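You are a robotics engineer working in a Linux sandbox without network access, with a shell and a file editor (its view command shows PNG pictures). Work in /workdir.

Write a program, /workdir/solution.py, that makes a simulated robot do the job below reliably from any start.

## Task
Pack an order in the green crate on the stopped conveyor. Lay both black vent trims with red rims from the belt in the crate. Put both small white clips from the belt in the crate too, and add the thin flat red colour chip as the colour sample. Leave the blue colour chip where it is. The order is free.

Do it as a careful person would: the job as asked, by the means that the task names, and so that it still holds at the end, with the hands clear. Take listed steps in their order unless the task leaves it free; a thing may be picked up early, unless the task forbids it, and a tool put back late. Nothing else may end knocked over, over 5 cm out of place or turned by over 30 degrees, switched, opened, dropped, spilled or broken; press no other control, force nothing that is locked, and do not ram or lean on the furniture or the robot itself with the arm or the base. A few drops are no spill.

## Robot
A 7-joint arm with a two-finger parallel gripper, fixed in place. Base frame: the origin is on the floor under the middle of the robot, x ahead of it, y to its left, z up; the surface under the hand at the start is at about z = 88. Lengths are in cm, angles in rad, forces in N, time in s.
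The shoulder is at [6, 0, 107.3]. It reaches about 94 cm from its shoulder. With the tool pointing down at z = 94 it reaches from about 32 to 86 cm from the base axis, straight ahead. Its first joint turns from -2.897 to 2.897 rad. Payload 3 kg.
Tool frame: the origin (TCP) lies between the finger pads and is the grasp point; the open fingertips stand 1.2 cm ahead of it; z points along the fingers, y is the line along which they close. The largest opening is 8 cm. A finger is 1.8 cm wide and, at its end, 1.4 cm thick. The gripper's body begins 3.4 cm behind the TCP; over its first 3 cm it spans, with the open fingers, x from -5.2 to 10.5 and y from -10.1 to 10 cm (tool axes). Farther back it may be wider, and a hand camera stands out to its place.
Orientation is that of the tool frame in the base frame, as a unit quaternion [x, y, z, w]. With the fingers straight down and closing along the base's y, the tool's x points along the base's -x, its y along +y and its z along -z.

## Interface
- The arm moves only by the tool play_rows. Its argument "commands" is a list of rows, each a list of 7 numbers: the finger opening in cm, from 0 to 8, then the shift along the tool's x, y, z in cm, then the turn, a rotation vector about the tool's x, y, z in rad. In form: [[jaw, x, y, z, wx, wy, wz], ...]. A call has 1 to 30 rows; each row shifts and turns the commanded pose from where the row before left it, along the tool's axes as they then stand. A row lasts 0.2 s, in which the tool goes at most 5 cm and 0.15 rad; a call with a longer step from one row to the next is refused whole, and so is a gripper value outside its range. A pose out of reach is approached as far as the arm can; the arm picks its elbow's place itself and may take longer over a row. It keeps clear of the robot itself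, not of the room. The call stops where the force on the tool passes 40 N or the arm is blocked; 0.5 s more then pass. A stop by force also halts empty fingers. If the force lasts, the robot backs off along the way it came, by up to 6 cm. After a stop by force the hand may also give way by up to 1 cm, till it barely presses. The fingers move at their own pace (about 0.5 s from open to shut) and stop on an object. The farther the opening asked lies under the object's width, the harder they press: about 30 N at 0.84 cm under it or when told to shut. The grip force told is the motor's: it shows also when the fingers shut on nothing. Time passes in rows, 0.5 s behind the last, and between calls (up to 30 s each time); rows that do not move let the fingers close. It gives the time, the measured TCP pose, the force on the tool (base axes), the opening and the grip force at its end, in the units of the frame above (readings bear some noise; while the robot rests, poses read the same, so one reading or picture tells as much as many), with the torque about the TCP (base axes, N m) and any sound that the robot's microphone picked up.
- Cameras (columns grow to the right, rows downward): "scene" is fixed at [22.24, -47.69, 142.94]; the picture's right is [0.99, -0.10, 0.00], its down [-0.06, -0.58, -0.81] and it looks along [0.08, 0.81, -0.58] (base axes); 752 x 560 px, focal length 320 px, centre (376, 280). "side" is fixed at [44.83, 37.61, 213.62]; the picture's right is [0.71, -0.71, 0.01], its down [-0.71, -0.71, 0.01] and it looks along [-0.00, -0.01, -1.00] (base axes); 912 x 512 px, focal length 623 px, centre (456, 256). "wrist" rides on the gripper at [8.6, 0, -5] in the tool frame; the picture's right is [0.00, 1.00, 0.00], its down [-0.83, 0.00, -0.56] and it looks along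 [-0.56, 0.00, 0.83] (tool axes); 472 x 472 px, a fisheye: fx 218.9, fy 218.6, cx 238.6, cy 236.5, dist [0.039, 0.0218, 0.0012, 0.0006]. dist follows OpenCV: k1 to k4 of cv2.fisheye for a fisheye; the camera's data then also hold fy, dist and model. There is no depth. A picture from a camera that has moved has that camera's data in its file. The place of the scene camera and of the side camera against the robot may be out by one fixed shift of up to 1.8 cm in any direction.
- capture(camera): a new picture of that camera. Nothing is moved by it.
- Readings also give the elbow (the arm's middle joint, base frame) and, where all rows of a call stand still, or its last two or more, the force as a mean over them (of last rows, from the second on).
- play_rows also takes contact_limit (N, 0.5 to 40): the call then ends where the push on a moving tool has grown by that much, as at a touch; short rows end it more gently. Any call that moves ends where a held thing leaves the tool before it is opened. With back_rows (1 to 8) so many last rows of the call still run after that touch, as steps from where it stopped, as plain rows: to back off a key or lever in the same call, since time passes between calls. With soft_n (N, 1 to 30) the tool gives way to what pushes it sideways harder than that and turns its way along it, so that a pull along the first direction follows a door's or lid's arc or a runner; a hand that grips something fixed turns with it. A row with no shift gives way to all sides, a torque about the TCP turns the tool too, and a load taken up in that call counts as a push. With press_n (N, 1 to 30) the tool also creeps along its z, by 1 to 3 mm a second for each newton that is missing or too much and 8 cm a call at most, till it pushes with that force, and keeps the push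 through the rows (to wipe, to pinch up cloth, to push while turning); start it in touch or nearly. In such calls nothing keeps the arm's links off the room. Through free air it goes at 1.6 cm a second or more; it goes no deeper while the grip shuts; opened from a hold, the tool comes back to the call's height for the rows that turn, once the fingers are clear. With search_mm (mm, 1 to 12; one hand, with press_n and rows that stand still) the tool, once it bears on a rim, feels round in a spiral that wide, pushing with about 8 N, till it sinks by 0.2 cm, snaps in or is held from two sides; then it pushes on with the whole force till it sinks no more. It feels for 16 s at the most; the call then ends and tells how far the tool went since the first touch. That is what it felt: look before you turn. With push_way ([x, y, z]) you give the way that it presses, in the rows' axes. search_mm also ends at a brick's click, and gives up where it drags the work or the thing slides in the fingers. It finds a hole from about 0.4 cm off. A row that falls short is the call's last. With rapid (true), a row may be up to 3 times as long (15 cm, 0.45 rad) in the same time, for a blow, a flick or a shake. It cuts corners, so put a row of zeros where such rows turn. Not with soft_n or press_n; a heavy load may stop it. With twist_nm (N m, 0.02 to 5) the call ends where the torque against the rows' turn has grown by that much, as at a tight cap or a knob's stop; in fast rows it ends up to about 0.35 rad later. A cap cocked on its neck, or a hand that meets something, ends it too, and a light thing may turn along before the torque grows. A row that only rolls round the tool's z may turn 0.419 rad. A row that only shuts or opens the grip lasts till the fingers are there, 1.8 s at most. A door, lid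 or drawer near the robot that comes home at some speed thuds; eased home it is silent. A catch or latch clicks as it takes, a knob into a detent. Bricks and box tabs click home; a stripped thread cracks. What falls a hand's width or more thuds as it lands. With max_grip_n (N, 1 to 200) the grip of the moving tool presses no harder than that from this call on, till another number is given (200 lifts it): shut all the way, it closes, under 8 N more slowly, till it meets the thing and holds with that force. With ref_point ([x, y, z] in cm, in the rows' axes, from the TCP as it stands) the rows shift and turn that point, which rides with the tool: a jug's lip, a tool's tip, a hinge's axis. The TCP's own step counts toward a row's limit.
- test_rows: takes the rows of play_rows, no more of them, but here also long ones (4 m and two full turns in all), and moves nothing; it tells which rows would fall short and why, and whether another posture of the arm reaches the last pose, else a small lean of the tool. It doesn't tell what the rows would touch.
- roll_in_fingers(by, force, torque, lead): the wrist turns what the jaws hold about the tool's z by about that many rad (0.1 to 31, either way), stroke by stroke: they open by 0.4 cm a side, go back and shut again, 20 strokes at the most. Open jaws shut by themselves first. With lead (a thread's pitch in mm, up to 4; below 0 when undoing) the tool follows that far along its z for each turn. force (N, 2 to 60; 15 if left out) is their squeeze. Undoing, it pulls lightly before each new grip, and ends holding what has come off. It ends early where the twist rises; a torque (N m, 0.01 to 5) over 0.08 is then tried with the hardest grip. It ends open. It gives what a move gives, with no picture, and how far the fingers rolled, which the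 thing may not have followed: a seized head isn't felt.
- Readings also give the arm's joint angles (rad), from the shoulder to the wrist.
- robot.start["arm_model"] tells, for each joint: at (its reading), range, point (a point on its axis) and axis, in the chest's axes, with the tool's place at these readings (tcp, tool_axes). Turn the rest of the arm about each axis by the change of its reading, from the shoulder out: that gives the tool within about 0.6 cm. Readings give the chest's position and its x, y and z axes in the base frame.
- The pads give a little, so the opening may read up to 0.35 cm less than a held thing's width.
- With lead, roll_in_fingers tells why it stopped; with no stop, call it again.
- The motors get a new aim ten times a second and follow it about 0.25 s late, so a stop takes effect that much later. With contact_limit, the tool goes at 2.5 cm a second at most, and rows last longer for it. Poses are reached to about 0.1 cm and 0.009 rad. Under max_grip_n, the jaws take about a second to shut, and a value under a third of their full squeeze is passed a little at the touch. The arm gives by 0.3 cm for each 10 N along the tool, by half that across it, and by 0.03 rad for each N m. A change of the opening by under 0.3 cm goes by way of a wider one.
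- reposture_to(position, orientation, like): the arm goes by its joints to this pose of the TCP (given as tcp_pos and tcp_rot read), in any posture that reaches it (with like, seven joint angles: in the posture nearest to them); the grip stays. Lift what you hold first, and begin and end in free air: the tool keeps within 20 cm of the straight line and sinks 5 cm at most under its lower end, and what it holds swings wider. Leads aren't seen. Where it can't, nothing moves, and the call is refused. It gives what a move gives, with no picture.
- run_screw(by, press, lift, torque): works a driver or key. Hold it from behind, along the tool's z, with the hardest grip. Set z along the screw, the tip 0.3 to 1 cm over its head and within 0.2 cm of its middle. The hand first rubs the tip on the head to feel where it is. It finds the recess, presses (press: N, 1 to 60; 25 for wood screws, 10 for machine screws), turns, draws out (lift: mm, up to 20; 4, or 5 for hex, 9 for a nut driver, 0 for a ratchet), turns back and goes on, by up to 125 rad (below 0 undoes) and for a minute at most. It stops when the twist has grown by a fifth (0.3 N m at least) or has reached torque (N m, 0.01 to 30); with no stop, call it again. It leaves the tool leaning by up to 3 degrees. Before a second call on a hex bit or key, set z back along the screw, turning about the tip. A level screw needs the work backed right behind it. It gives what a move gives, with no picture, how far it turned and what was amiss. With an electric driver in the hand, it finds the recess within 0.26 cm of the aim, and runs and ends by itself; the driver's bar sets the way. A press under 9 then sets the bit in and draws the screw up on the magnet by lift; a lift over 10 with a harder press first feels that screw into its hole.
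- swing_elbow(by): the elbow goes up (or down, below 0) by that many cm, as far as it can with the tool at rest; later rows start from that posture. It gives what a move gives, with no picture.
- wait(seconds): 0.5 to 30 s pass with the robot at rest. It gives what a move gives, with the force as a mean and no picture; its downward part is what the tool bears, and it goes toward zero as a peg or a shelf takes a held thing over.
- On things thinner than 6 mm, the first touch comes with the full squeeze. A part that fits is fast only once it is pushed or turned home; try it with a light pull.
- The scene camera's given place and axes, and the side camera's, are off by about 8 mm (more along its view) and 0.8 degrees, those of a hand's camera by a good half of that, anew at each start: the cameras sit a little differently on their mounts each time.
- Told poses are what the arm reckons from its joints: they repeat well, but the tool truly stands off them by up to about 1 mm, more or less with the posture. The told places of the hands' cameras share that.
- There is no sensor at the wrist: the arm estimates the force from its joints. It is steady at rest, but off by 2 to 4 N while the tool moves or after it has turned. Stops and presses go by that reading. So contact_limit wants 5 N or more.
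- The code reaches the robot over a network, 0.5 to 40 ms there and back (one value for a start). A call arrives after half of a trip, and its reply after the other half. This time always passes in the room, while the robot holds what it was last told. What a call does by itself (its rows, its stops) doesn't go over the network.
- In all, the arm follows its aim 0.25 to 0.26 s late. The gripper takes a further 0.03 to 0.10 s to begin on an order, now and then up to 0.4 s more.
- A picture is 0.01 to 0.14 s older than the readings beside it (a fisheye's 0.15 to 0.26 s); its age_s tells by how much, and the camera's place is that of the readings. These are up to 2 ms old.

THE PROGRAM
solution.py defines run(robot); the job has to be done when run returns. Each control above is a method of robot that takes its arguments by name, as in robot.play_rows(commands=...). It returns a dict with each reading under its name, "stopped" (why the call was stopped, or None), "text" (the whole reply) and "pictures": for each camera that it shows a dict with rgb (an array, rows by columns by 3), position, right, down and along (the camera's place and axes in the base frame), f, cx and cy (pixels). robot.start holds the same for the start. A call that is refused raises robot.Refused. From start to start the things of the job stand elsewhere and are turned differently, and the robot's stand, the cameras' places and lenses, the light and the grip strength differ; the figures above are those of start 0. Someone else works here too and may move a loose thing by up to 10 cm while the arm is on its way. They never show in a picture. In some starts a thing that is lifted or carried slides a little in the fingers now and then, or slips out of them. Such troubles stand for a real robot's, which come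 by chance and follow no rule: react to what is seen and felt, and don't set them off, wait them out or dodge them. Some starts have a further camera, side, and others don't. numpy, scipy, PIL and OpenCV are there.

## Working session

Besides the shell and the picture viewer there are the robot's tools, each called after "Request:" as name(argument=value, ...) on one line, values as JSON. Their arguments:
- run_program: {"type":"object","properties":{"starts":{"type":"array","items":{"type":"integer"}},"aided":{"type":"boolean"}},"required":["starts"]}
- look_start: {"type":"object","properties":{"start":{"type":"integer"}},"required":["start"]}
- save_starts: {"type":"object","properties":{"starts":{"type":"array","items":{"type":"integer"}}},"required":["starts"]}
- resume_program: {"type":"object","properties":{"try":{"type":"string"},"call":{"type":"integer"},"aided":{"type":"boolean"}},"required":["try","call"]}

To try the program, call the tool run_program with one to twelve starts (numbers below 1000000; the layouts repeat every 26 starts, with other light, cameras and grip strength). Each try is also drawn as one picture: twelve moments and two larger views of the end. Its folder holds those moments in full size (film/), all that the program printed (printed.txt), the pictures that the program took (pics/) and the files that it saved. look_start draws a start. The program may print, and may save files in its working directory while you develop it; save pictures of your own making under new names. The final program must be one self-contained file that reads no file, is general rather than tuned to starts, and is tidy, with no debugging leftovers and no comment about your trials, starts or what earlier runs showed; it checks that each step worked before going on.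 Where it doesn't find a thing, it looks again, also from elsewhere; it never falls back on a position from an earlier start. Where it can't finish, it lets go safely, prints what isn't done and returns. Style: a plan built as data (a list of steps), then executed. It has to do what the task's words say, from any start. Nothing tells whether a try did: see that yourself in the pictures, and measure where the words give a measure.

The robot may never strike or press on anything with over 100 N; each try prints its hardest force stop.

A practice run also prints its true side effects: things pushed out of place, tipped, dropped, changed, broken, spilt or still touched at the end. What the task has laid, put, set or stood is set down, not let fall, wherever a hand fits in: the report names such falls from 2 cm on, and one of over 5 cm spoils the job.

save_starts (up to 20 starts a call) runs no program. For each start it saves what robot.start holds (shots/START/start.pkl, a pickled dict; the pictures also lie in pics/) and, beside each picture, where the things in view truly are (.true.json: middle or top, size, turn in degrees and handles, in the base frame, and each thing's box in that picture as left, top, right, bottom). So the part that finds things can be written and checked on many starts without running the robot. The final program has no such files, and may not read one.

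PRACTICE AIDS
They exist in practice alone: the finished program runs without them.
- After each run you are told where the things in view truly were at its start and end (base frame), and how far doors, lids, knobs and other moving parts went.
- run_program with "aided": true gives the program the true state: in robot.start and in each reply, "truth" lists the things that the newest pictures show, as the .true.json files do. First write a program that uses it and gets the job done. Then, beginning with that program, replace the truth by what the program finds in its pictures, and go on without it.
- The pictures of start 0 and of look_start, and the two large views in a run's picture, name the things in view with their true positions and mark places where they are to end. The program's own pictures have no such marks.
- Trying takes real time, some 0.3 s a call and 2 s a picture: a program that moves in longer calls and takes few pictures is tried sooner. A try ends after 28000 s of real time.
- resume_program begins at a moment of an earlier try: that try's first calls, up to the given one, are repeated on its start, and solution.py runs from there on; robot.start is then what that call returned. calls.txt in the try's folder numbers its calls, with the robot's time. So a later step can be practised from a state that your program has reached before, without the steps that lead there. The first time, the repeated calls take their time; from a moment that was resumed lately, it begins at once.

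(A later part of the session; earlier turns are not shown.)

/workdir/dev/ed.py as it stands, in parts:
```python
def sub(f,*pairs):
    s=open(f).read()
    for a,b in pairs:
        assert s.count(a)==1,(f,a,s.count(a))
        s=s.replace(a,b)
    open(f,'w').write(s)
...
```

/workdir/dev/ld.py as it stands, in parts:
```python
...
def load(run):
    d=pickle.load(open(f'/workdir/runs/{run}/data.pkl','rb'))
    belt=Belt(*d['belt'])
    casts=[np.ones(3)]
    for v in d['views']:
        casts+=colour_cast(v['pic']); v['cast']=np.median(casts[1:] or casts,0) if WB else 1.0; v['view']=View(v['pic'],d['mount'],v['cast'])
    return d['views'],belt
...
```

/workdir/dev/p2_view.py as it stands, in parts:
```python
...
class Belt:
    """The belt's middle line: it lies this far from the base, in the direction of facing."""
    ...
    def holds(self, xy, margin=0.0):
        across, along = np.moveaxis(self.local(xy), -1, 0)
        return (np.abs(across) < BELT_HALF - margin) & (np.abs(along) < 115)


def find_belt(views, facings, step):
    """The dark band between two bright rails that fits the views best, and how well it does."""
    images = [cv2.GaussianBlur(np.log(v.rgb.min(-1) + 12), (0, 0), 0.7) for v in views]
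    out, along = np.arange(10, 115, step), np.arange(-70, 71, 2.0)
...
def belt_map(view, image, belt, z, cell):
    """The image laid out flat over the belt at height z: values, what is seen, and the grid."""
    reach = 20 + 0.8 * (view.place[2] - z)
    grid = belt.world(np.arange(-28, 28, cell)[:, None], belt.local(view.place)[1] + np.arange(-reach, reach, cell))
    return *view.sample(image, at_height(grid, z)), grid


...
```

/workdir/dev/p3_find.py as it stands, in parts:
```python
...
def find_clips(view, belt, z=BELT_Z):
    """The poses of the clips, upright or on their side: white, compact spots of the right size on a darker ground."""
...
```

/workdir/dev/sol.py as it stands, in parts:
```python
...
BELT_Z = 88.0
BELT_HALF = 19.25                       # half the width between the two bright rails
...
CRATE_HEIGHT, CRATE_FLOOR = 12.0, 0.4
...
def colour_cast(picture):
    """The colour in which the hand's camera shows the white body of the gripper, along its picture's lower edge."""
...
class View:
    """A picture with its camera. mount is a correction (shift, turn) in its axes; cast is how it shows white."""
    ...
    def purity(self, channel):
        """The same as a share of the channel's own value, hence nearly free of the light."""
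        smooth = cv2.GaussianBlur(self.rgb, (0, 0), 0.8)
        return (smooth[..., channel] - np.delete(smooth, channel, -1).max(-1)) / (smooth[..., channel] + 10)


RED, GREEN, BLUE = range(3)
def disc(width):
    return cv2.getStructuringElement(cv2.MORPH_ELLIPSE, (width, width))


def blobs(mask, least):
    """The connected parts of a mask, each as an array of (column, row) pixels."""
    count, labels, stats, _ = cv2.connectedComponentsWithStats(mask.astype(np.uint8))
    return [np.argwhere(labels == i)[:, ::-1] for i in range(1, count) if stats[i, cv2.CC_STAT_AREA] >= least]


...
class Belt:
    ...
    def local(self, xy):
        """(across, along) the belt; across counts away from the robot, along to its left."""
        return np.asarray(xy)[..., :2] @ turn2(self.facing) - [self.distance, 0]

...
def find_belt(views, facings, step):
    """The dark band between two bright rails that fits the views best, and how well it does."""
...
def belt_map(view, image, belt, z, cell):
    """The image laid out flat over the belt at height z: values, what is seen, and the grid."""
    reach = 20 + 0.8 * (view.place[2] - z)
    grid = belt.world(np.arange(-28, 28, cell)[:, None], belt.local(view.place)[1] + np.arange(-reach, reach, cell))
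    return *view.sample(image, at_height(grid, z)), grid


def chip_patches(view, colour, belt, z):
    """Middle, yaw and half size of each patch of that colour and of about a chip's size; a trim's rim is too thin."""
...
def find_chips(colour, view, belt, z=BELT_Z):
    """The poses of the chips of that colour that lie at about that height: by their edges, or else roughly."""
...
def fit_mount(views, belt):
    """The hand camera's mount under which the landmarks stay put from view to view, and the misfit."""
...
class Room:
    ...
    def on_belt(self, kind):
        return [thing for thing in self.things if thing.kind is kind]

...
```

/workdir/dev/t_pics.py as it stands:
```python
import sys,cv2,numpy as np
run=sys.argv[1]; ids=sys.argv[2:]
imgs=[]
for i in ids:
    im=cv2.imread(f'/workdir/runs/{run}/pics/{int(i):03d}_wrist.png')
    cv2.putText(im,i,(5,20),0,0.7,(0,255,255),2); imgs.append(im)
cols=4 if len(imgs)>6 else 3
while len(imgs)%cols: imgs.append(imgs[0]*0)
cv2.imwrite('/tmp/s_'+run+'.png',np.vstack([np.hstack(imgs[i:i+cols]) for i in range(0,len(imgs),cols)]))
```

View /tmp/s_035_start1124.png

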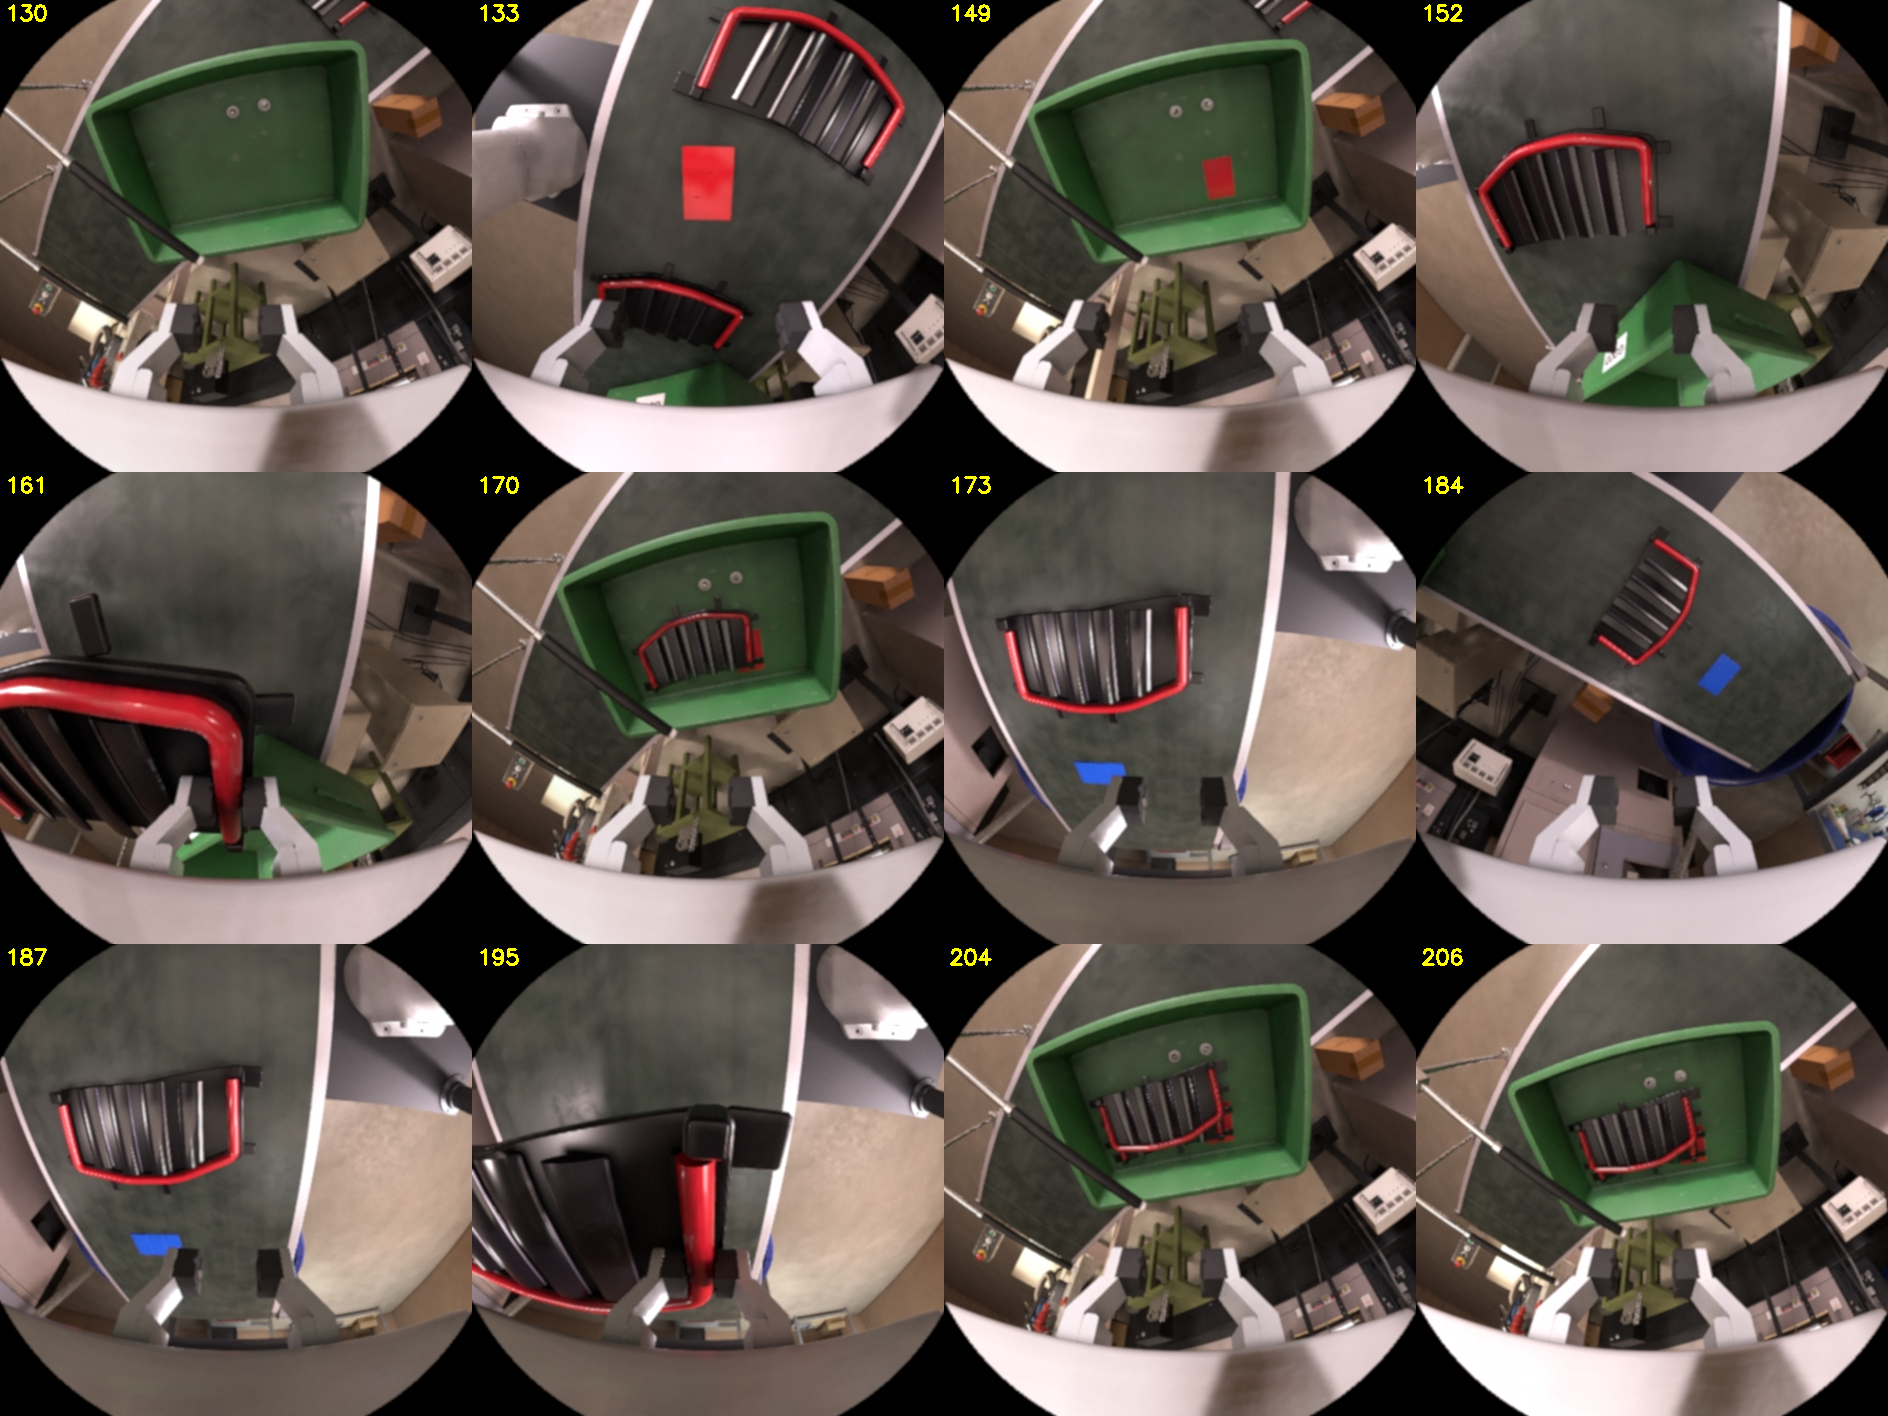

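View /tmp/s_035_start1127.png

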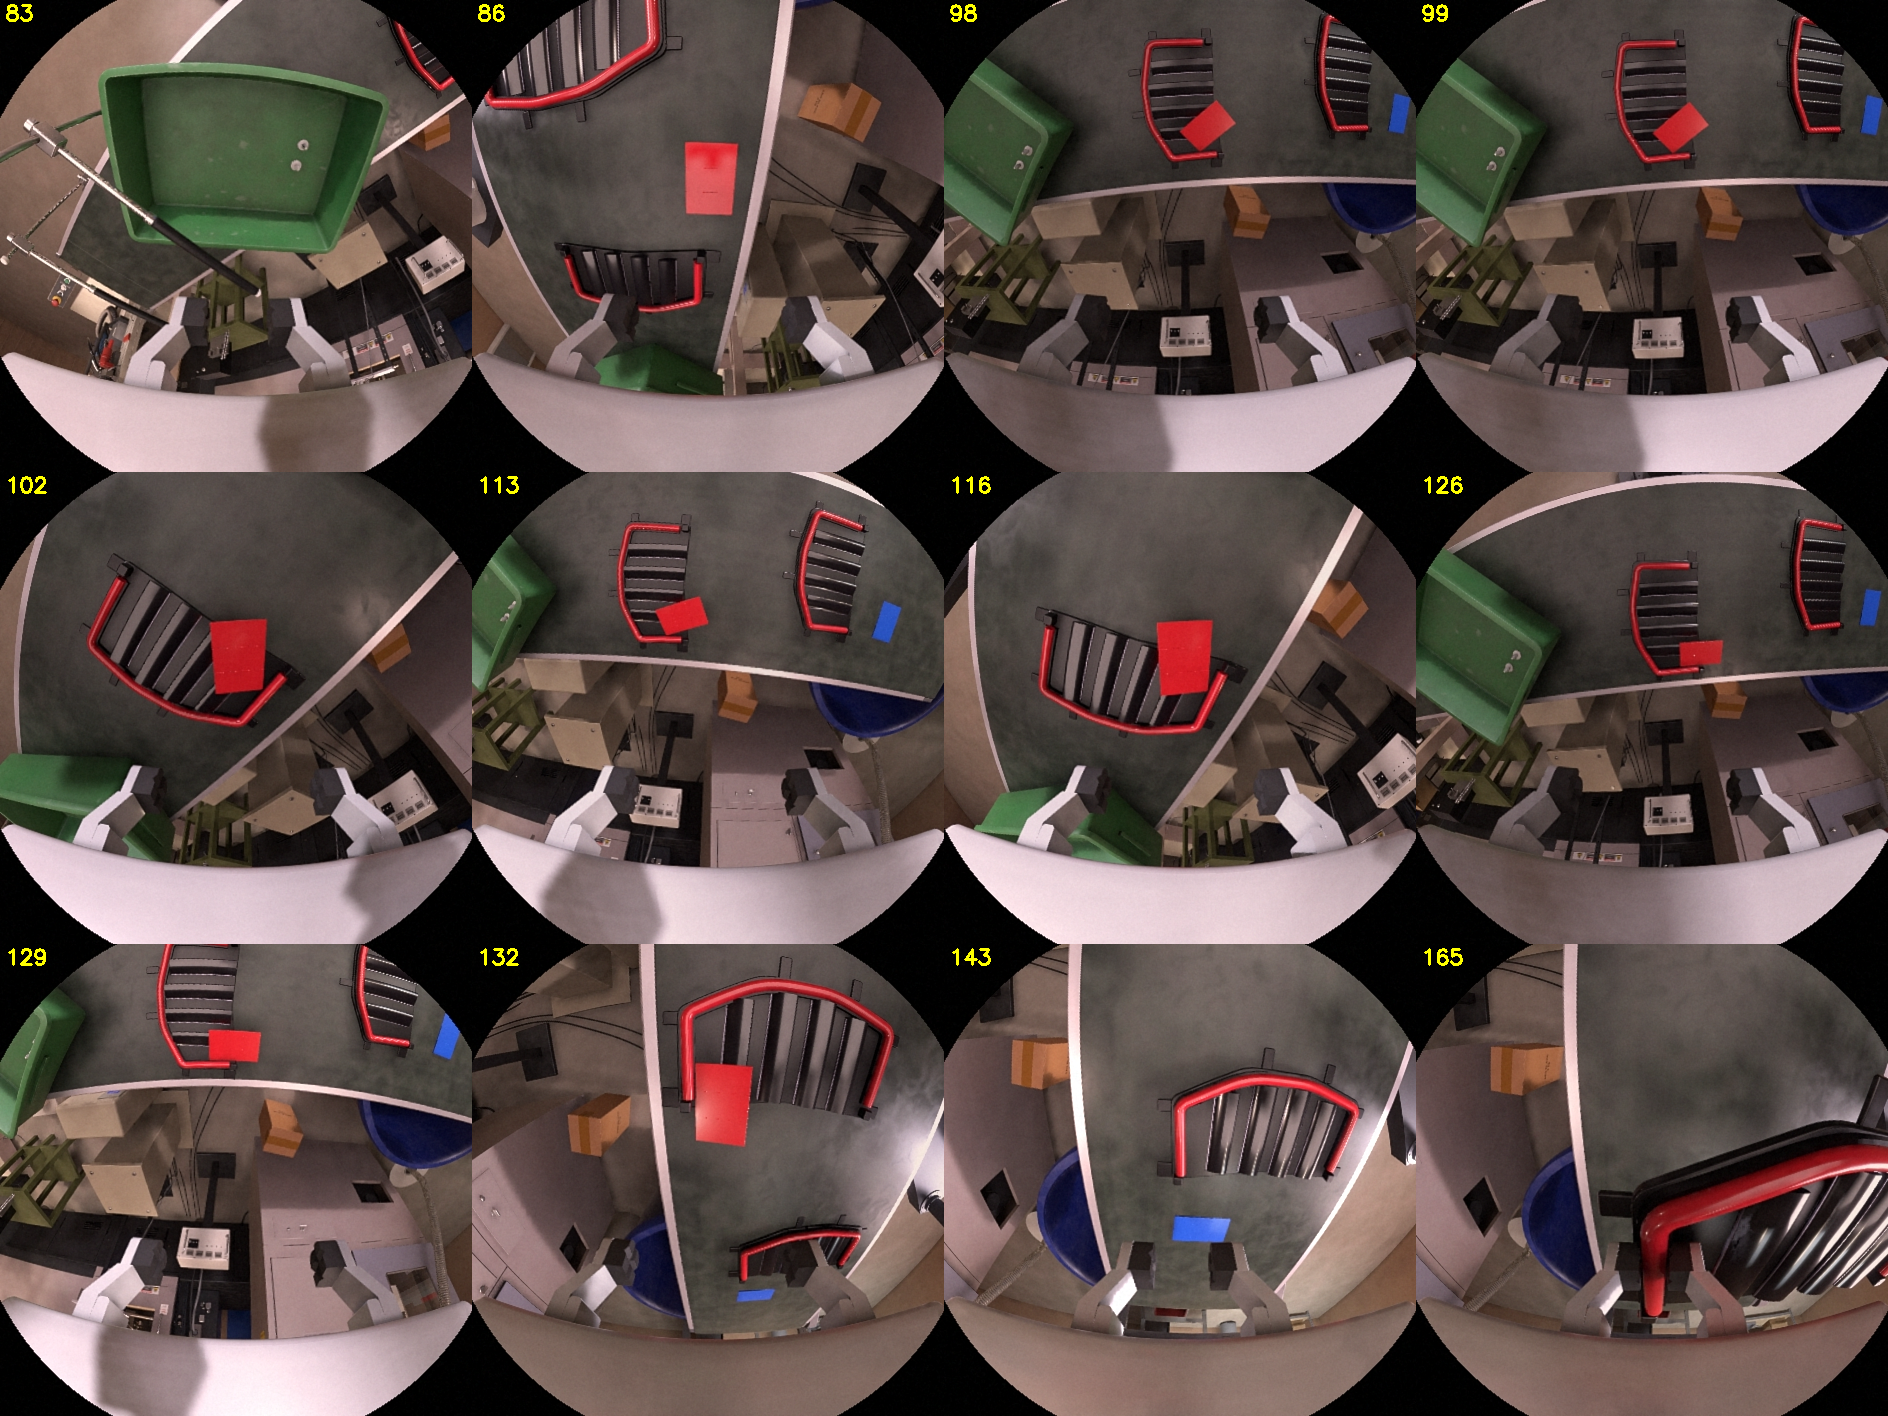

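```bash
cd /workdir/dev; cat ../runs/035_start1124/pics/149_wrist.json; cat > ldp.py <<'E'
from sol import *
import json,glob,os
from PIL import Image
def pic(run,i):
    p=f'/workdir/runs/{run}/pics/{int(i):03d}_wrist'
    d=json.load(open(p+'.json')); d['rgb']=np.array(Image.open(p+'.png').convert('RGB')); return d
def ids(run): return sorted(int(os.path.basename(p)[:3]) for p in glob.glob(f'/workdir/runs/{run}/pics/*_wrist.png'))
def setup(run):
    I=ids(run); pics=[pic(run,i) for i in I]
    cast=np.median(sum([colour_cast(p) for p in pics],[]),0)
    views=[View(p,cast=cast) for p in pics[1:10]]
    belt=find_belt(views[:5],np.radians(np.arange(-100,100,1.5)),0.5)[0]
    belt=find_belt(views[:5],belt.facing+np.radians(np.arange(-3,3.1,.25)),0.25)[0]
    mount,mis=fit_mount(views,belt)
    return belt,mount,cast
E
./mk.sh >/dev/null 2>&1; cat mk.sh; python3 - <<'E'
from ldp import *
run='035_start1124'
belt,mount,cast=setup(run); print(belt,mount,cast)
v=View(pic(run,149),mount,cast)
z=BELT_Z+CRATE_FLOOR
print(list(chip_patches(v,RED,belt,z+.15)))
print(find_chips(RED,v,belt,z))
cell=.2
excess, seen, grid = belt_map(v, v.excess(RED) * (v.purity(RED) > 0.22), belt, z+.15, cell)
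strong = excess > np.maximum(0.45 * cv2.dilate(excess, disc(11)), 25)
solid = cv2.morphologyEx((strong & seen).astype(np.uint8), cv2.MORPH_OPEN, disc(19))
for columns, rows in map(np.transpose, blobs(solid, 10 / cell ** 2)):
    middle, size, angle = cv2.minAreaRect(grid[rows, columns].astype(np.float32))
    print(middle,size,len(rows)*cell**2,belt.local(middle))
print(v.place)
E
```

```text
{"position": [44.97, -40.86, 130.15], "right": [0.7247, 0.6891, 0.0002], "down": [0.5686, -0.5981, 0.5649], "along": [0.3894, -0.4092, -0.8251], "f": 218.9, "cx": 238.6, "cy": 236.5, "fy": 218.6, "dist": [0.039, 0.0218, 0.0012, 0.0006], "model": "fisheye", "age_s": 0.241}#!/bin/bash
# mk.sh: sol.py ; mk.sh dbg: solution.py with logging ; mk.sh final: clean solution.py
cd /workdir/dev; cat p[0-9]*_*.py > sol.py
[ "$1" = dbg ] && cat sol.py dbg.py > ../solution.py
[ "$1" = final ] && cp sol.py ../solution.py
python3 -c "import sol"
Belt(facing=np.float64(-0.004363323129985825), distance=np.float64(41.0)) [ 0.55601333  0.06025464  0.14403983  0.00421779 -0.00231542 -0.00214414] [1.108835  1.        0.9952149]
[]
[]
(60.32353210449219, -45.864341735839844) (5.436062335968018, 8.32050609588623) 41.64000000000001 [ 19.52307818 -45.60069491]
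(67.24576568603516, -12.578847885131836) (5.0, 3.000004768371582) 12.480000000000002 [ 26.30001096 -12.28531407]
[ 45.46326786 -40.57183092 130.06529864]
```

```bash
cd /workdir/dev; cat ed.py; cat dbg.py; ls; grep -n "belt.holds" p*.py
```

```text
def sub(f,*pairs):
    s=open(f).read()
    for a,b in pairs:
        assert s.count(a)==1,(f,a,s.count(a))
        s=s.replace(a,b)
    open(f,'w').write(s)
def cut(f,a,b,new):
    s=open(f).read(); i=s.index(a); j=s.index(b,i) if b else len(s)
    open(f,'w').write(s[:i]+new+s[j:])


# ======== development only ========
import pickle as _pickle, time as _time, traceback as _tb
np.set_printoptions(precision=2, suppress=True, linewidth=200)
_LOG = open("log.txt", "w"); _DATA = []; _T0 = _time.time(); _PK = []
def _log(*a): print(*a, file=_LOG, flush=True)
class _Spy:
    def __init__(s, r): s._r = r; s.start = r.start; s.Refused = r.Refused; s.last = r.start; s.n = 0
    def __getattr__(s, name):
        def call(**k):
            o = getattr(s._r, name)(**k); s.n += 1
            if name == "capture":
                _DATA.append(dict(n=s.n, pic=o["pictures"][k["camera"]], truth=o.get("truth"), p=s.last["tcp_pos"], rot=s.last["tcp_rot"], step=_STEP[0], gap=s.last["finger_gap"]))
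                _log(s.n, "capture", len(_DATA) - 1, [(t["name"].split()[-1], t["centre"], t["yaw"], t["tilt"]) for t in o.get("truth") or [] if "yaw" in t and "centre" in t])
            elif "tcp_pos" in o:
                s.last = o
                _log(s.n, name[:5], len(k.get("commands", [])), k.get("contact_limit", ""), "t%.0f" % o["time"], o["tcp_pos"], "F", o["wrist_force"], "gap", o["finger_gap"], o["grasp_force"], "q", np.round(o["joint angles"], 1), o["stopped"] or "", ("| " + o["text"][:400].replace("\n", " ")) if o["stopped"] and "contact" not in o["stopped"] else "", o.get("sound", ""))
                if k.get("contact_limit") == 28 and _PROBE:
                    q = s._r.capture(camera="scene"); s.n += 1
                    _log("   probe", [(t["centre"], t["yaw"], t["tilt"]) for t in q.get("truth") or [] if "crate" in t["name"] and "centre" in t])
            return o
        return call
_STEP = [""]; _PROBE = False
def _wrap(name):
    f = getattr(Packer, name)
    def g(self, *a, **k):
        if not _PK: _PK.append(self)
        _log(">>", name, "cpu%.0f" % _time.process_time(), *[x.kind.name + str(x.place) if isinstance(x, Thing) else ("m%.2f %s" % (x.margin, x.path[-1] if len(x.path) else "")) if isinstance(x, Approach) else x.name if isinstance(x, Kind) else x for x in a if not callable(x) and not isinstance(x, (list, View, tuple, set))])
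        if name not in ("notice", "notice_crate"): _STEP[0] = name
        try: r = f(self, *a, **k)
        except Trouble as t:
            if not getattr(t, "told", 0): _log("!! trouble", name, t)
            t.told = 1; raise
        R = self.room
        if name in ("notice",): _log("   things", [(t.kind.name[:5], *np.round(t.place, 2).tolist(), round(float(np.degrees(yaw_of(t.pose))), 1)) for t in R.things])
        if name in ("notice_crate",) and R.crate is not None: _log("   crate", R.crate[:2, 3], "%.1f" % np.degrees(yaw_of(R.crate)))
        if name in ("sag", "drag", "make_room") and r is not False: _log("   ->", np.round(np.array(r, float), 2))
        if name in ("spot_in_crate", "locate") or (name == "sight" and a[0] in R.fallen):
            t = a[0]; _log("   at", t.seen, t.pose[:3, 3], "crate", R.in_crate_frame(t.place), "yaw %.0f tilt %.0f" % (np.degrees(yaw_of(t.pose)), np.degrees(np.arccos(min(1, t.pose[2, 2])))), r is not None)
        if name in ("take_stock", "survey"): _log("   belt", R.belt, "rods", np.array(R.rods), "mount", self.mount)
        return r
    setattr(Packer, name, g)
    for st in PLAN:
        if st.action is f: st.action = g
for _n in [n for n in vars(Packer) if n[0] != "_" and n not in ("travel", "follow", "back_out", "look", "look_at", "look_along", "open_to", "go", "choose", "search", "interpret", "recover", "hover", "note_laid", "cast", "has_lost_load", "undo_shoves")]: _wrap(_n)
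_DROPS = []; _SCEN = None
_lay = Packer.lay
def _lay2(self, approach, leeway=LEEWAY):
    key = (self.load.kind.name.split()[-1], len(self.room.in_crate(self.load.kind)))
    hit = [d for d in _DROPS if d[:2] == key]
    if hit and leeway == LEEWAY and approach.margin >= LEAST and self.room.outside_crate(approach.path[-1]) < 0:
        _DROPS.remove(hit[0]); d = hit[0][2]
        S = between(plan_route(self.room, self.arm.stance, approach.path[0], self.arm.gap, self.load).path, 0.5)
        s = S[np.abs(np.linalg.norm(S[:, :2] - S[-1, :2], axis=1) - d).argmin()]
        if d < 0: s = S[np.abs(self.room.outside_crate((tool_pose(S) @ self.load.pose)[:, :2, 3]) + d).argmin()]
        self.travel(s); _log("## DROP", hit[0], "tcp", self.room.in_crate_frame(s), "load", self.room.in_crate_frame((self.arm.pose @ self.load.pose)[:2, 3]))
        self.arm.grip(self.arm.gap + 0.5); self.arm.grip(0.0)
        raise Trouble("test drop")
    return _lay(self, approach, leeway)
Packer.lay = _lay2
_run = run
def run(robot):
    if _SCEN: _DROPS.extend(_SCEN(np.random.default_rng(int(abs(sum(robot.start["pictures"]["scene"]["position"])) * 1000)))); print(_DROPS)
    try: _run(_Spy(robot))
    except Exception:
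        _log(_tb.format_exc()); print(_tb.format_exc()[-250:])
    finally:
        pk = _PK[0]
        _pickle.dump(dict(views=_DATA, mount=pk.mount, belt=(pk.room.belt.facing, pk.room.belt.distance)), open("data.pkl", "wb"))
        print("real %.0f cpu %.0f" % (_time.time() - _T0, _time.process_time()))
acc.pkl
bak
bak2
bak3
bak4
bak5
base.py
cal.pkl
cal_old.pkl
cam.py
clipf.npy
clipf.pkl
clipv.pkl
clipvar.py
dbg.py
e1.py
e2.py
e3.py
e4.py
e5.py
e6.py
e7.py
e8.py
ed.py
ex_head.py
final_034.py
lay.pkl
lays.py
ld.py
ldp.py
mk.sh
p1_head.py
p2_view.py
p3_find.py
p4_room.py
p5_plan.py
p6_arm.py
p7_job.py
reg0.txt
reg1.txt
s.png
show.sh
sol.py
t_a.py
t_belt.py
t_cal.py
t_cal2.py
t_chip.py
t_chip2.py
t_clip.py
t_clip2.py
t_clipall.py
t_clipf.py
t_clipg.py
t_clips.py
t_clipv.py
t_cr2.py
t_cr3.py
t_crate.py
t_cratef.py
t_dbg.py
t_find.py
t_fp.py
t_h.py
t_hand.py
t_hit.py
t_in.py
t_l8.py
t_land.py
t_lay.py
t_lean.py
t_pics.py
t_plan.py
t_reg.py
t_sheet.py
t_shove.py
t_slip.py
t_thr.py
t_top.py
t_trim.py
t_trim2.py
t_v.py
t_wb.py
t_x.py
tab.py
x_drag.py
x_relay.py
p2_view.py:159:        if belt.holds(middle) and filled > 0.85 and np.all(np.abs(half - CHIP_HALF) < [0.6, 1.3]):
p3_find.py:37:    seen &= belt.holds(grid, -1)
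p3_find.py:43:    rise = (light - around) / 75 * belt.holds(grid, 0.7)
p3_find.py:62:    red = cv2.GaussianBlur(red * (seen & belt.holds(grid, -5)), (0, 0), 0.7)
p3_find.py:189:    good = (rays[:, 2] < -0.35) & belt.holds(spots, -10)
p5_plan.py:202:    fit = room.belt.holds(corners, 1).all(1) & (room.outside_crate(corners).min(1) > 3)
p5_plan.py:255:        return room.belt.holds(after.crate[:2, 3], 8) and clear.all()
```

```bash
cd /workdir/dev
python3 - <<'E'
from ed import *
sub('p2_view.py',
("""        return (np.abs(across) < BELT_HALF - margin) & (np.abs(along) < 115)
""","""        return (np.abs(across) < BELT_HALF - margin) & (np.abs(along) < 115)

    def bears(self, xy, z, margin=0.0):
        \"\"\"Whether a thing may lie there at that height; what is in the crate may be beyond the belt's edge.\"\"\"
        return self.holds(xy, margin - 8 * (z > BELT_Z + 0.7 * CRATE_FLOOR))
"""),
("np.arange(-28, 28, cell)","np.arange(-30, 30, cell)"),
("if belt.holds(middle) and filled","if belt.bears(middle, z) and filled"))
sub('p3_find.py',
("""    seen &= belt.holds(grid, -1)
    if not seen.any():
        return []
    ground, shaded = np.median(rgb[seen][::7].max(-1)), abs""","""    on_belt = seen & belt.holds(grid, -1)
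    if not on_belt.any():
        return []
    seen &= belt.bears(grid, z, -1)
    ground, shaded = np.median(rgb[on_belt][::7].max(-1)), abs"""),
("/ 75 * belt.holds(grid, 0.7)","/ 75 * belt.bears(grid, z, 0.7)"))
E
./mk.sh dbg; python3 - <<'E'
from ldp import *
run='035_start1124'
belt,mount,cast=setup(run)
v=View(pic(run,149),mount,cast)
z=BELT_Z+CRATE_FLOOR
print([p[:3,3] for p in find_chips(RED,v,belt,z)],[p[:3,3] for p in find_clips(v,belt,z)])
E
```

```text
[array([ 60.3342595 , -45.86598698,  88.4       ])] [array([ 45.29918841, -42.41720856,  88.4       ]), array([ 48.3590421 , -37.66731969,  88.4       ]), array([ 62.66816879, -73.12139831,  88.4       ])]
```

Request:
run_program(starts=[1124,1127], aided=true)

```text
start 1124: the program ran to its end; ended at 445 s after 188 calls; force stops 0; side effects: none; picture: runs/036_start1124/film.png
truly, at the start (base frame, cm): white trim clip middle [41.2, 2.7, 89.1], turned 78.0 degrees; green crate middle [43.4, -58.2, 94.0], turned -124.0 degrees; white trim clip middle [41.3, 35.1, 89.1], turned 28.0 degrees; red colour chip middle [34.8, 7.1, 88.1], turned 21.0 degrees; red-rimmed vent trim middle [40.8, 22.8, 89.0], turned -93.0 degrees; good crate top [43.4, -58.2, 88.4], turned -124.0 degrees; red-rimmed vent trim middle [34.0, -13.7, 89.0], turned -109.0 degrees
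truly, at the end (base frame, cm): white trim clip middle [41.2, -48.8, 89.5], turned -80.0 degrees; green crate middle [43.6, -58.3, 94.0], turned -124.0 degrees; white trim clip middle [37.6, -54.1, 89.5], turned -62.0 degrees; red colour chip middle [53.8, -56.6, 88.6], turned 57.0 degrees; red-rimmed vent trim middle [43.6, -63.0, 91.5], turned 146.0 degrees; good crate top [43.6, -58.3, 88.4], turned -124.0 degrees; red-rimmed vent trim middle [43.7, -62.9, 89.6], turned -34.0 degrees
truly, parts that move: conveyor ramp dial turns from 0 (shut) to 270 (open) degrees: 100 at the start, 100 to 100 on the way, 100 at the end; conveyor speed dial turns from 0 (shut) to 270 (open) degrees: 135 at the start, 135 to 135 on the way, 135 at the end
add the red chip: the arm was stopped (stopped in row 6: the held thing left the tool)
lay both vent trims in the crate: the arm was stopped (stopped in row 11: the held thing left the tool)
The order is packed.
real 745 cpu 66

start 1127: the program ran to its end; ended at 476 s after 204 calls; force stops 0; side effects: none; picture: runs/036_start1127/film.png
truly, at the start (base frame, cm): white trim clip middle [31.9, 40.0, 89.1], turned 161.0 degrees; green crate middle [77.1, 1.8, 94.0], turned 87.0 degrees; white trim clip middle [7.2, 62.9, 89.1], turned 103.0 degrees; red colour chip middle [44.8, 54.5, 88.1], turned -132.0 degrees; red-rimmed vent trim middle [22.5, 53.1, 89.0], turned 137.0 degrees; good crate top [77.1, 1.8, 88.4], turned 87.0 degrees; red-rimmed vent trim middle [49.5, 34.3, 89.0], turned 133.0 degrees
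truly, at the end (base frame, cm): white trim clip middle [76.7, 13.9, 89.5], turned -117.0 degrees; green crate middle [77.5, 1.9, 94.0], turned 87.0 degrees; white trim clip middle [80.6, 14.5, 89.5], turned -84.0 degrees; red colour chip middle [70.3, 5.9, 88.5], turned -93.0 degrees; red-rimmed vent trim middle [74.0, -1.8, 89.6], turned 177.0 degrees; good crate top [77.5, 1.9, 88.4], turned 87.0 degrees; red-rimmed vent trim middle [73.9, -1.8, 91.6], turned 177.0 degrees
truly, parts that move: conveyor speed dial turns from 0 (shut) to 270 (open) degrees: 135 at the start, 135 to 135 on the way, 135 at the end; conveyor ramp dial turns from 0 (shut) to 270 (open) degrees: 100 at the start, 100 to 100 on the way, 100 at the end
put both clips in the crate: the fingers missed the white clip
add the red chip: the arm was stopped (stopped in row 19: the held thing left the tool)
add the red chip: the fallen red chip is not seen
add the red chip: the fingers missed the red chip
add the red chip: the fingers missed the red chip
add the red chip: the arm was stopped (stopped in row 5: the held thing left the tool)
The order is packed.
real 759 cpu 67
```

```bash
cd /workdir; wc -l solution.py; tail -3 solution.py; cat dev/show.sh; grep -n ">> \|!!\|   at " runs/036_start1127/log.txt | sed -n 1,140p | cut -c1-170
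```

```text
1838 solution.py
        pk = _PK[0]
        _pickle.dump(dict(views=_DATA, mount=pk.mount, belt=(pk.room.belt.facing, pk.room.belt.distance)), open("data.pkl", "wb"))
        print("real %.0f cpu %.0f" % (_time.time() - _T0, _time.process_time()))
#!/bin/bash
# show.sh rundir from to [width]: lines between call numbers
grep -v '^       \[' /workdir/runs/$1/log.txt | grep -v '^>> notice' | grep -v '^>> sight' | grep -v '^[0-9]* capture' | sed -e "s/np.float64//g; s/'//g; s/, /,/g; s/play_ //; s/stopped in row \([0-9]*\): the force on the tool changed.*/TOUCH\1/; s/stopped in row \([0-9]*\): the force on the tool passed.*/FORCE\1/; s/cpu[0-9]* //" | { [ -n "$Q" ] && cat || sed 's/ q \[[^]]*\]//'; } | awk -v a=${2:-0} -v b=${3:-999} '/^[0-9]+ /{n=$1} n>=a&&n<=b' | cut -c1-${4:-170}
1:>> find_conveyor cpu1 0
3:>> survey cpu1 0
14:>> notice_crate cpu2
16:>> notice cpu3
19:>> calibrate cpu4 0
28:>> take_stock cpu12 0
33:>> notice_crate cpu14
35:>> notice cpu14
38:>> draw_crate_out cpu21 0
39:>> pack cpu23 white clip 2 0
40:>> take cpu23 white clip[31.68 40.1 ] None
41:>> make_room cpu23 white clip[31.68 40.1 ] 3.599999999999994
43:>> sight cpu23 white clip[31.68 40.1 ] [ 31.68  40.1  106.     2.7    0.  ]
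46:>> notice cpu23
53:!! trouble take the fingers missed the white clip
55:>> pack cpu24 white clip 2 1
56:>> take cpu24 white clip[31.84 39.97] None
57:>> make_room cpu24 white clip[31.84 39.97] 3.599999999999994
59:>> sight cpu24 white clip[31.84 39.97] [ 31.84  39.97 106.     3.48   0.  ]
62:>> notice cpu24
64:>> make_room cpu24 white clip[26.29 31.9 ] 4.388432308830885
66:>> sight cpu24 white clip[26.29 31.9 ] [ 26.29  31.9  106.     2.7    0.  ]
70:>> notice cpu24
77:>> lay cpu29 m1.32 [76.02 13.75 89.99  4.66  0.  ] 2.8
79:>> set_down cpu29 2.8
85:>> look_at_crate cpu29
91:>> notice_crate cpu29
93:>> spot_in_crate cpu29 white clip[75.71 13.74]
94:   at True [75.99 13.49 88.4 ] crate [11.71  1.53] yaw 0 tilt 0 False
95:>> take cpu29 white clip[ 7.19 62.96] None
96:>> make_room cpu29 white clip[ 7.19 62.96] 2.966140455619927
98:>> sight cpu29 white clip[ 7.19 62.96] [  7.19  62.96 106.     7.81   0.  ]
102:>> notice cpu29
109:>> lay cpu34 m0.68 [79.95 14.19 89.98  4.67  0.  ] 2.8
112:>> set_down cpu34 2.8
118:>> look_at_crate cpu34
124:>> notice_crate cpu34
126:>> spot_in_crate cpu34 white clip[80.09 14.15]
127:   at True [80.01 14.18 88.4 ] crate [12.6  -2.33] yaw 0 tilt 0 False
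128:>> pack cpu34 red chip 1 0
129:>> take cpu34 red chip[44.94 54.48] None
130:>> make_room cpu34 red chip[44.94 54.48] 2.92712952668206
132:>> sight cpu34 red chip[44.94 54.48] [ 44.94  54.48 106.     2.44   0.  ]
135:>> notice cpu34
143:>> lay cpu38 m1.11 [69.8  -0.36 89.64  6.24  0.  ] 2.8
145:!! trouble lay the arm was stopped (stopped in row 19: the held thing left the tool)
146:>> note_loss cpu38
150:>> notice cpu38
152:>> pack cpu39 red chip 1 1
153:>> locate cpu39 red chip[53.41 37.23]
156:>> notice_crate cpu39
158:!! trouble locate the fallen red chip is not seen
159:>> pack cpu39 red chip 1 2
160:>> locate cpu39 red chip[53.41 37.23]
163:>> notice_crate cpu39
165:   at True [51.85 41.9  90.  ] crate [39.   27.06] yaw 104 tilt 0 False
166:>> take cpu40 red chip[51.85 41.9 ] None
167:>> make_room cpu40 red chip[51.85 41.9 ] 4.6000000000000085
169:>> sight cpu40 red chip[51.85 41.9 ] [ 51.85  41.9  106.     3.38   0.  ]
172:   at True [51.76 41.96 90.  ] crate [39.06 27.15] yaw 100 tilt 0 True
179:!! trouble take the fingers missed the red chip
181:>> pack cpu40 red chip 1 3
182:>> locate cpu40 red chip[51.76 41.96]
185:>> notice_crate cpu40
187:   at True [52.88 37.84 90.  ] crate [34.99 25.85] yaw 103 tilt 0 False
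188:>> take cpu41 red chip[52.88 37.84] None
189:>> make_room cpu41 red chip[52.88 37.84] 4.6000000000000085
191:>> sight cpu41 red chip[52.88 37.84] [ 52.88  37.84 106.     3.37   0.  ]
194:   at True [52.81 38.04 90.  ] crate [35.19 25.93] yaw 104 tilt 0 True
201:!! trouble take the fingers missed the red chip
203:>> pack cpu41 red chip 1 4
204:>> locate cpu41 red chip[52.81 38.04]
207:>> notice_crate cpu41
209:   at True [51.72 40.36 90.  ] crate [37.45 27.13] yaw 96 tilt 0 False
210:>> take cpu42 red chip[51.72 40.36] None
211:>> make_room cpu42 red chip[51.72 40.36] 4.6000000000000085
213:>> sight cpu42 red chip[51.72 40.36] [ 51.72  40.36 106.     3.25   0.  ]
216:   at True [51.71 40.2  90.  ] crate [37.3  27.13] yaw 97 tilt 0 True
223:>> lay cpu43 m1.10 [69.96  3.23 89.6   6.24  0.  ] 2.8
226:!! trouble lay the arm was stopped (stopped in row 5: the held thing left the tool)
227:>> note_loss cpu43
231:>> notice cpu43
233:>> pack cpu45 red chip 1 5
234:>> look_at_crate cpu45 5
237:>> notice_crate cpu45
239:>> draw_crate_out cpu45 5
240:>> take cpu47 red chip[55.21 17.  ] None
241:>> make_room cpu47 red chip[55.21 17.  ] -1.1764497250832542
242:>> haul cpu47 Haul(outward=np.float64(3.0959923623083183), length=-4.5)
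243:>> slide_crate cpu47 3.0959923623083183 [81.83  1.49]
244:>> stroke cpu47 Haul(outward=np.float64(3.0959923623083183), length=np.float64(-4.500000000000006))
249:>> look_at_crate cpu47
254:>> notice_crate cpu47
257:>> make_room cpu48 red chip[55.21 17.  ] 1.8052420094081483
259:>> sight cpu48 red chip[55.21 17.  ] [ 54.59  15.64 106.     4.28   0.  ]
262:>> notice cpu48
270:>> lay cpu50 m1.53 [75.92  5.44 89.65  6.24  0.  ] 2.8
272:>> set_down cpu50 2.8
278:>> look_at_crate cpu50
284:>> notice_crate cpu51
286:>> spot_in_crate cpu51 red chip[74.39  5.54]
287:   at True [74.57  5.65 88.4 ] crate [3.7 7.3] yaw 87 tilt 0 False
288:>> undo_haul cpu51
289:>> slide_crate cpu51 3.0959923623083183 [77.34  1.69]
290:>> stroke cpu51 Haul(outward=np.float64(3.094719343354009), length=np.float64(4.35402554954687))
295:>> look_at_crate cpu51
300:>> notice_crate cpu51
302:>> draw_crate_out cpu51 0
303:>> pack cpu54 vent trim 2 0
304:>> take cpu56 vent trim[22.57 52.84]
305:>> make_room cpu56 vent trim[22.57 52.84] 5.219999999999999
307:>> sight cpu56 vent trim[22.57 52.84] [ 28.7   61.39 106.     5.59   0.  ]
310:>> notice cpu56
318:>> sag cpu57
321:>> lay cpu57 m1.52 [73.44  8.71 90.26  6.3   0.  ] 2.8
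323:>> set_down cpu57 2.8
327:>> look_at_crate cpu57
331:>> notice_crate cpu57
333:>> spot_in_crate cpu58 vent trim[74.47 -1.81]
334:   at True [73.99 -1.92 88.73] crate [-3.94  3.28] yaw 177 tilt 0 False
335:>> take cpu61 vent trim[50.15 34.99]
336:>> make_room cpu61 vent trim[50.15 34.99] 5.219999999999999
338:>> sight cpu61 vent trim[50.15 34.99] [ 56.88  43.08 106.     5.52   0.  ]
341:>> notice cpu61
349:>> sag cpu62
352:>> lay cpu63 m1.54 [72.91  8.67 92.57  6.31  0.  ] 2.8
354:>> set_down cpu63 2.8
359:>> look_at_crate cpu63
363:>> notice_crate cpu63
365:>> spot_in_crate cpu63 vent trim[73.82 -1.82]
366:   at True [73.82 -1.96 90.72] crate [-4.    3.42] yaw 177 tilt 0 False
367:>> check_crate cpu67 0
368:>> make_up cpu67 0
369:>> pack cpu67 white clip 2 0
370:>> pack cpu67 red chip 1 0
371:>> pack cpu67 vent trim 2 0
372:>> push_crate_back cpu67 0
373:>> withdraw cpu67 0
374:>> open_points cpu67
```

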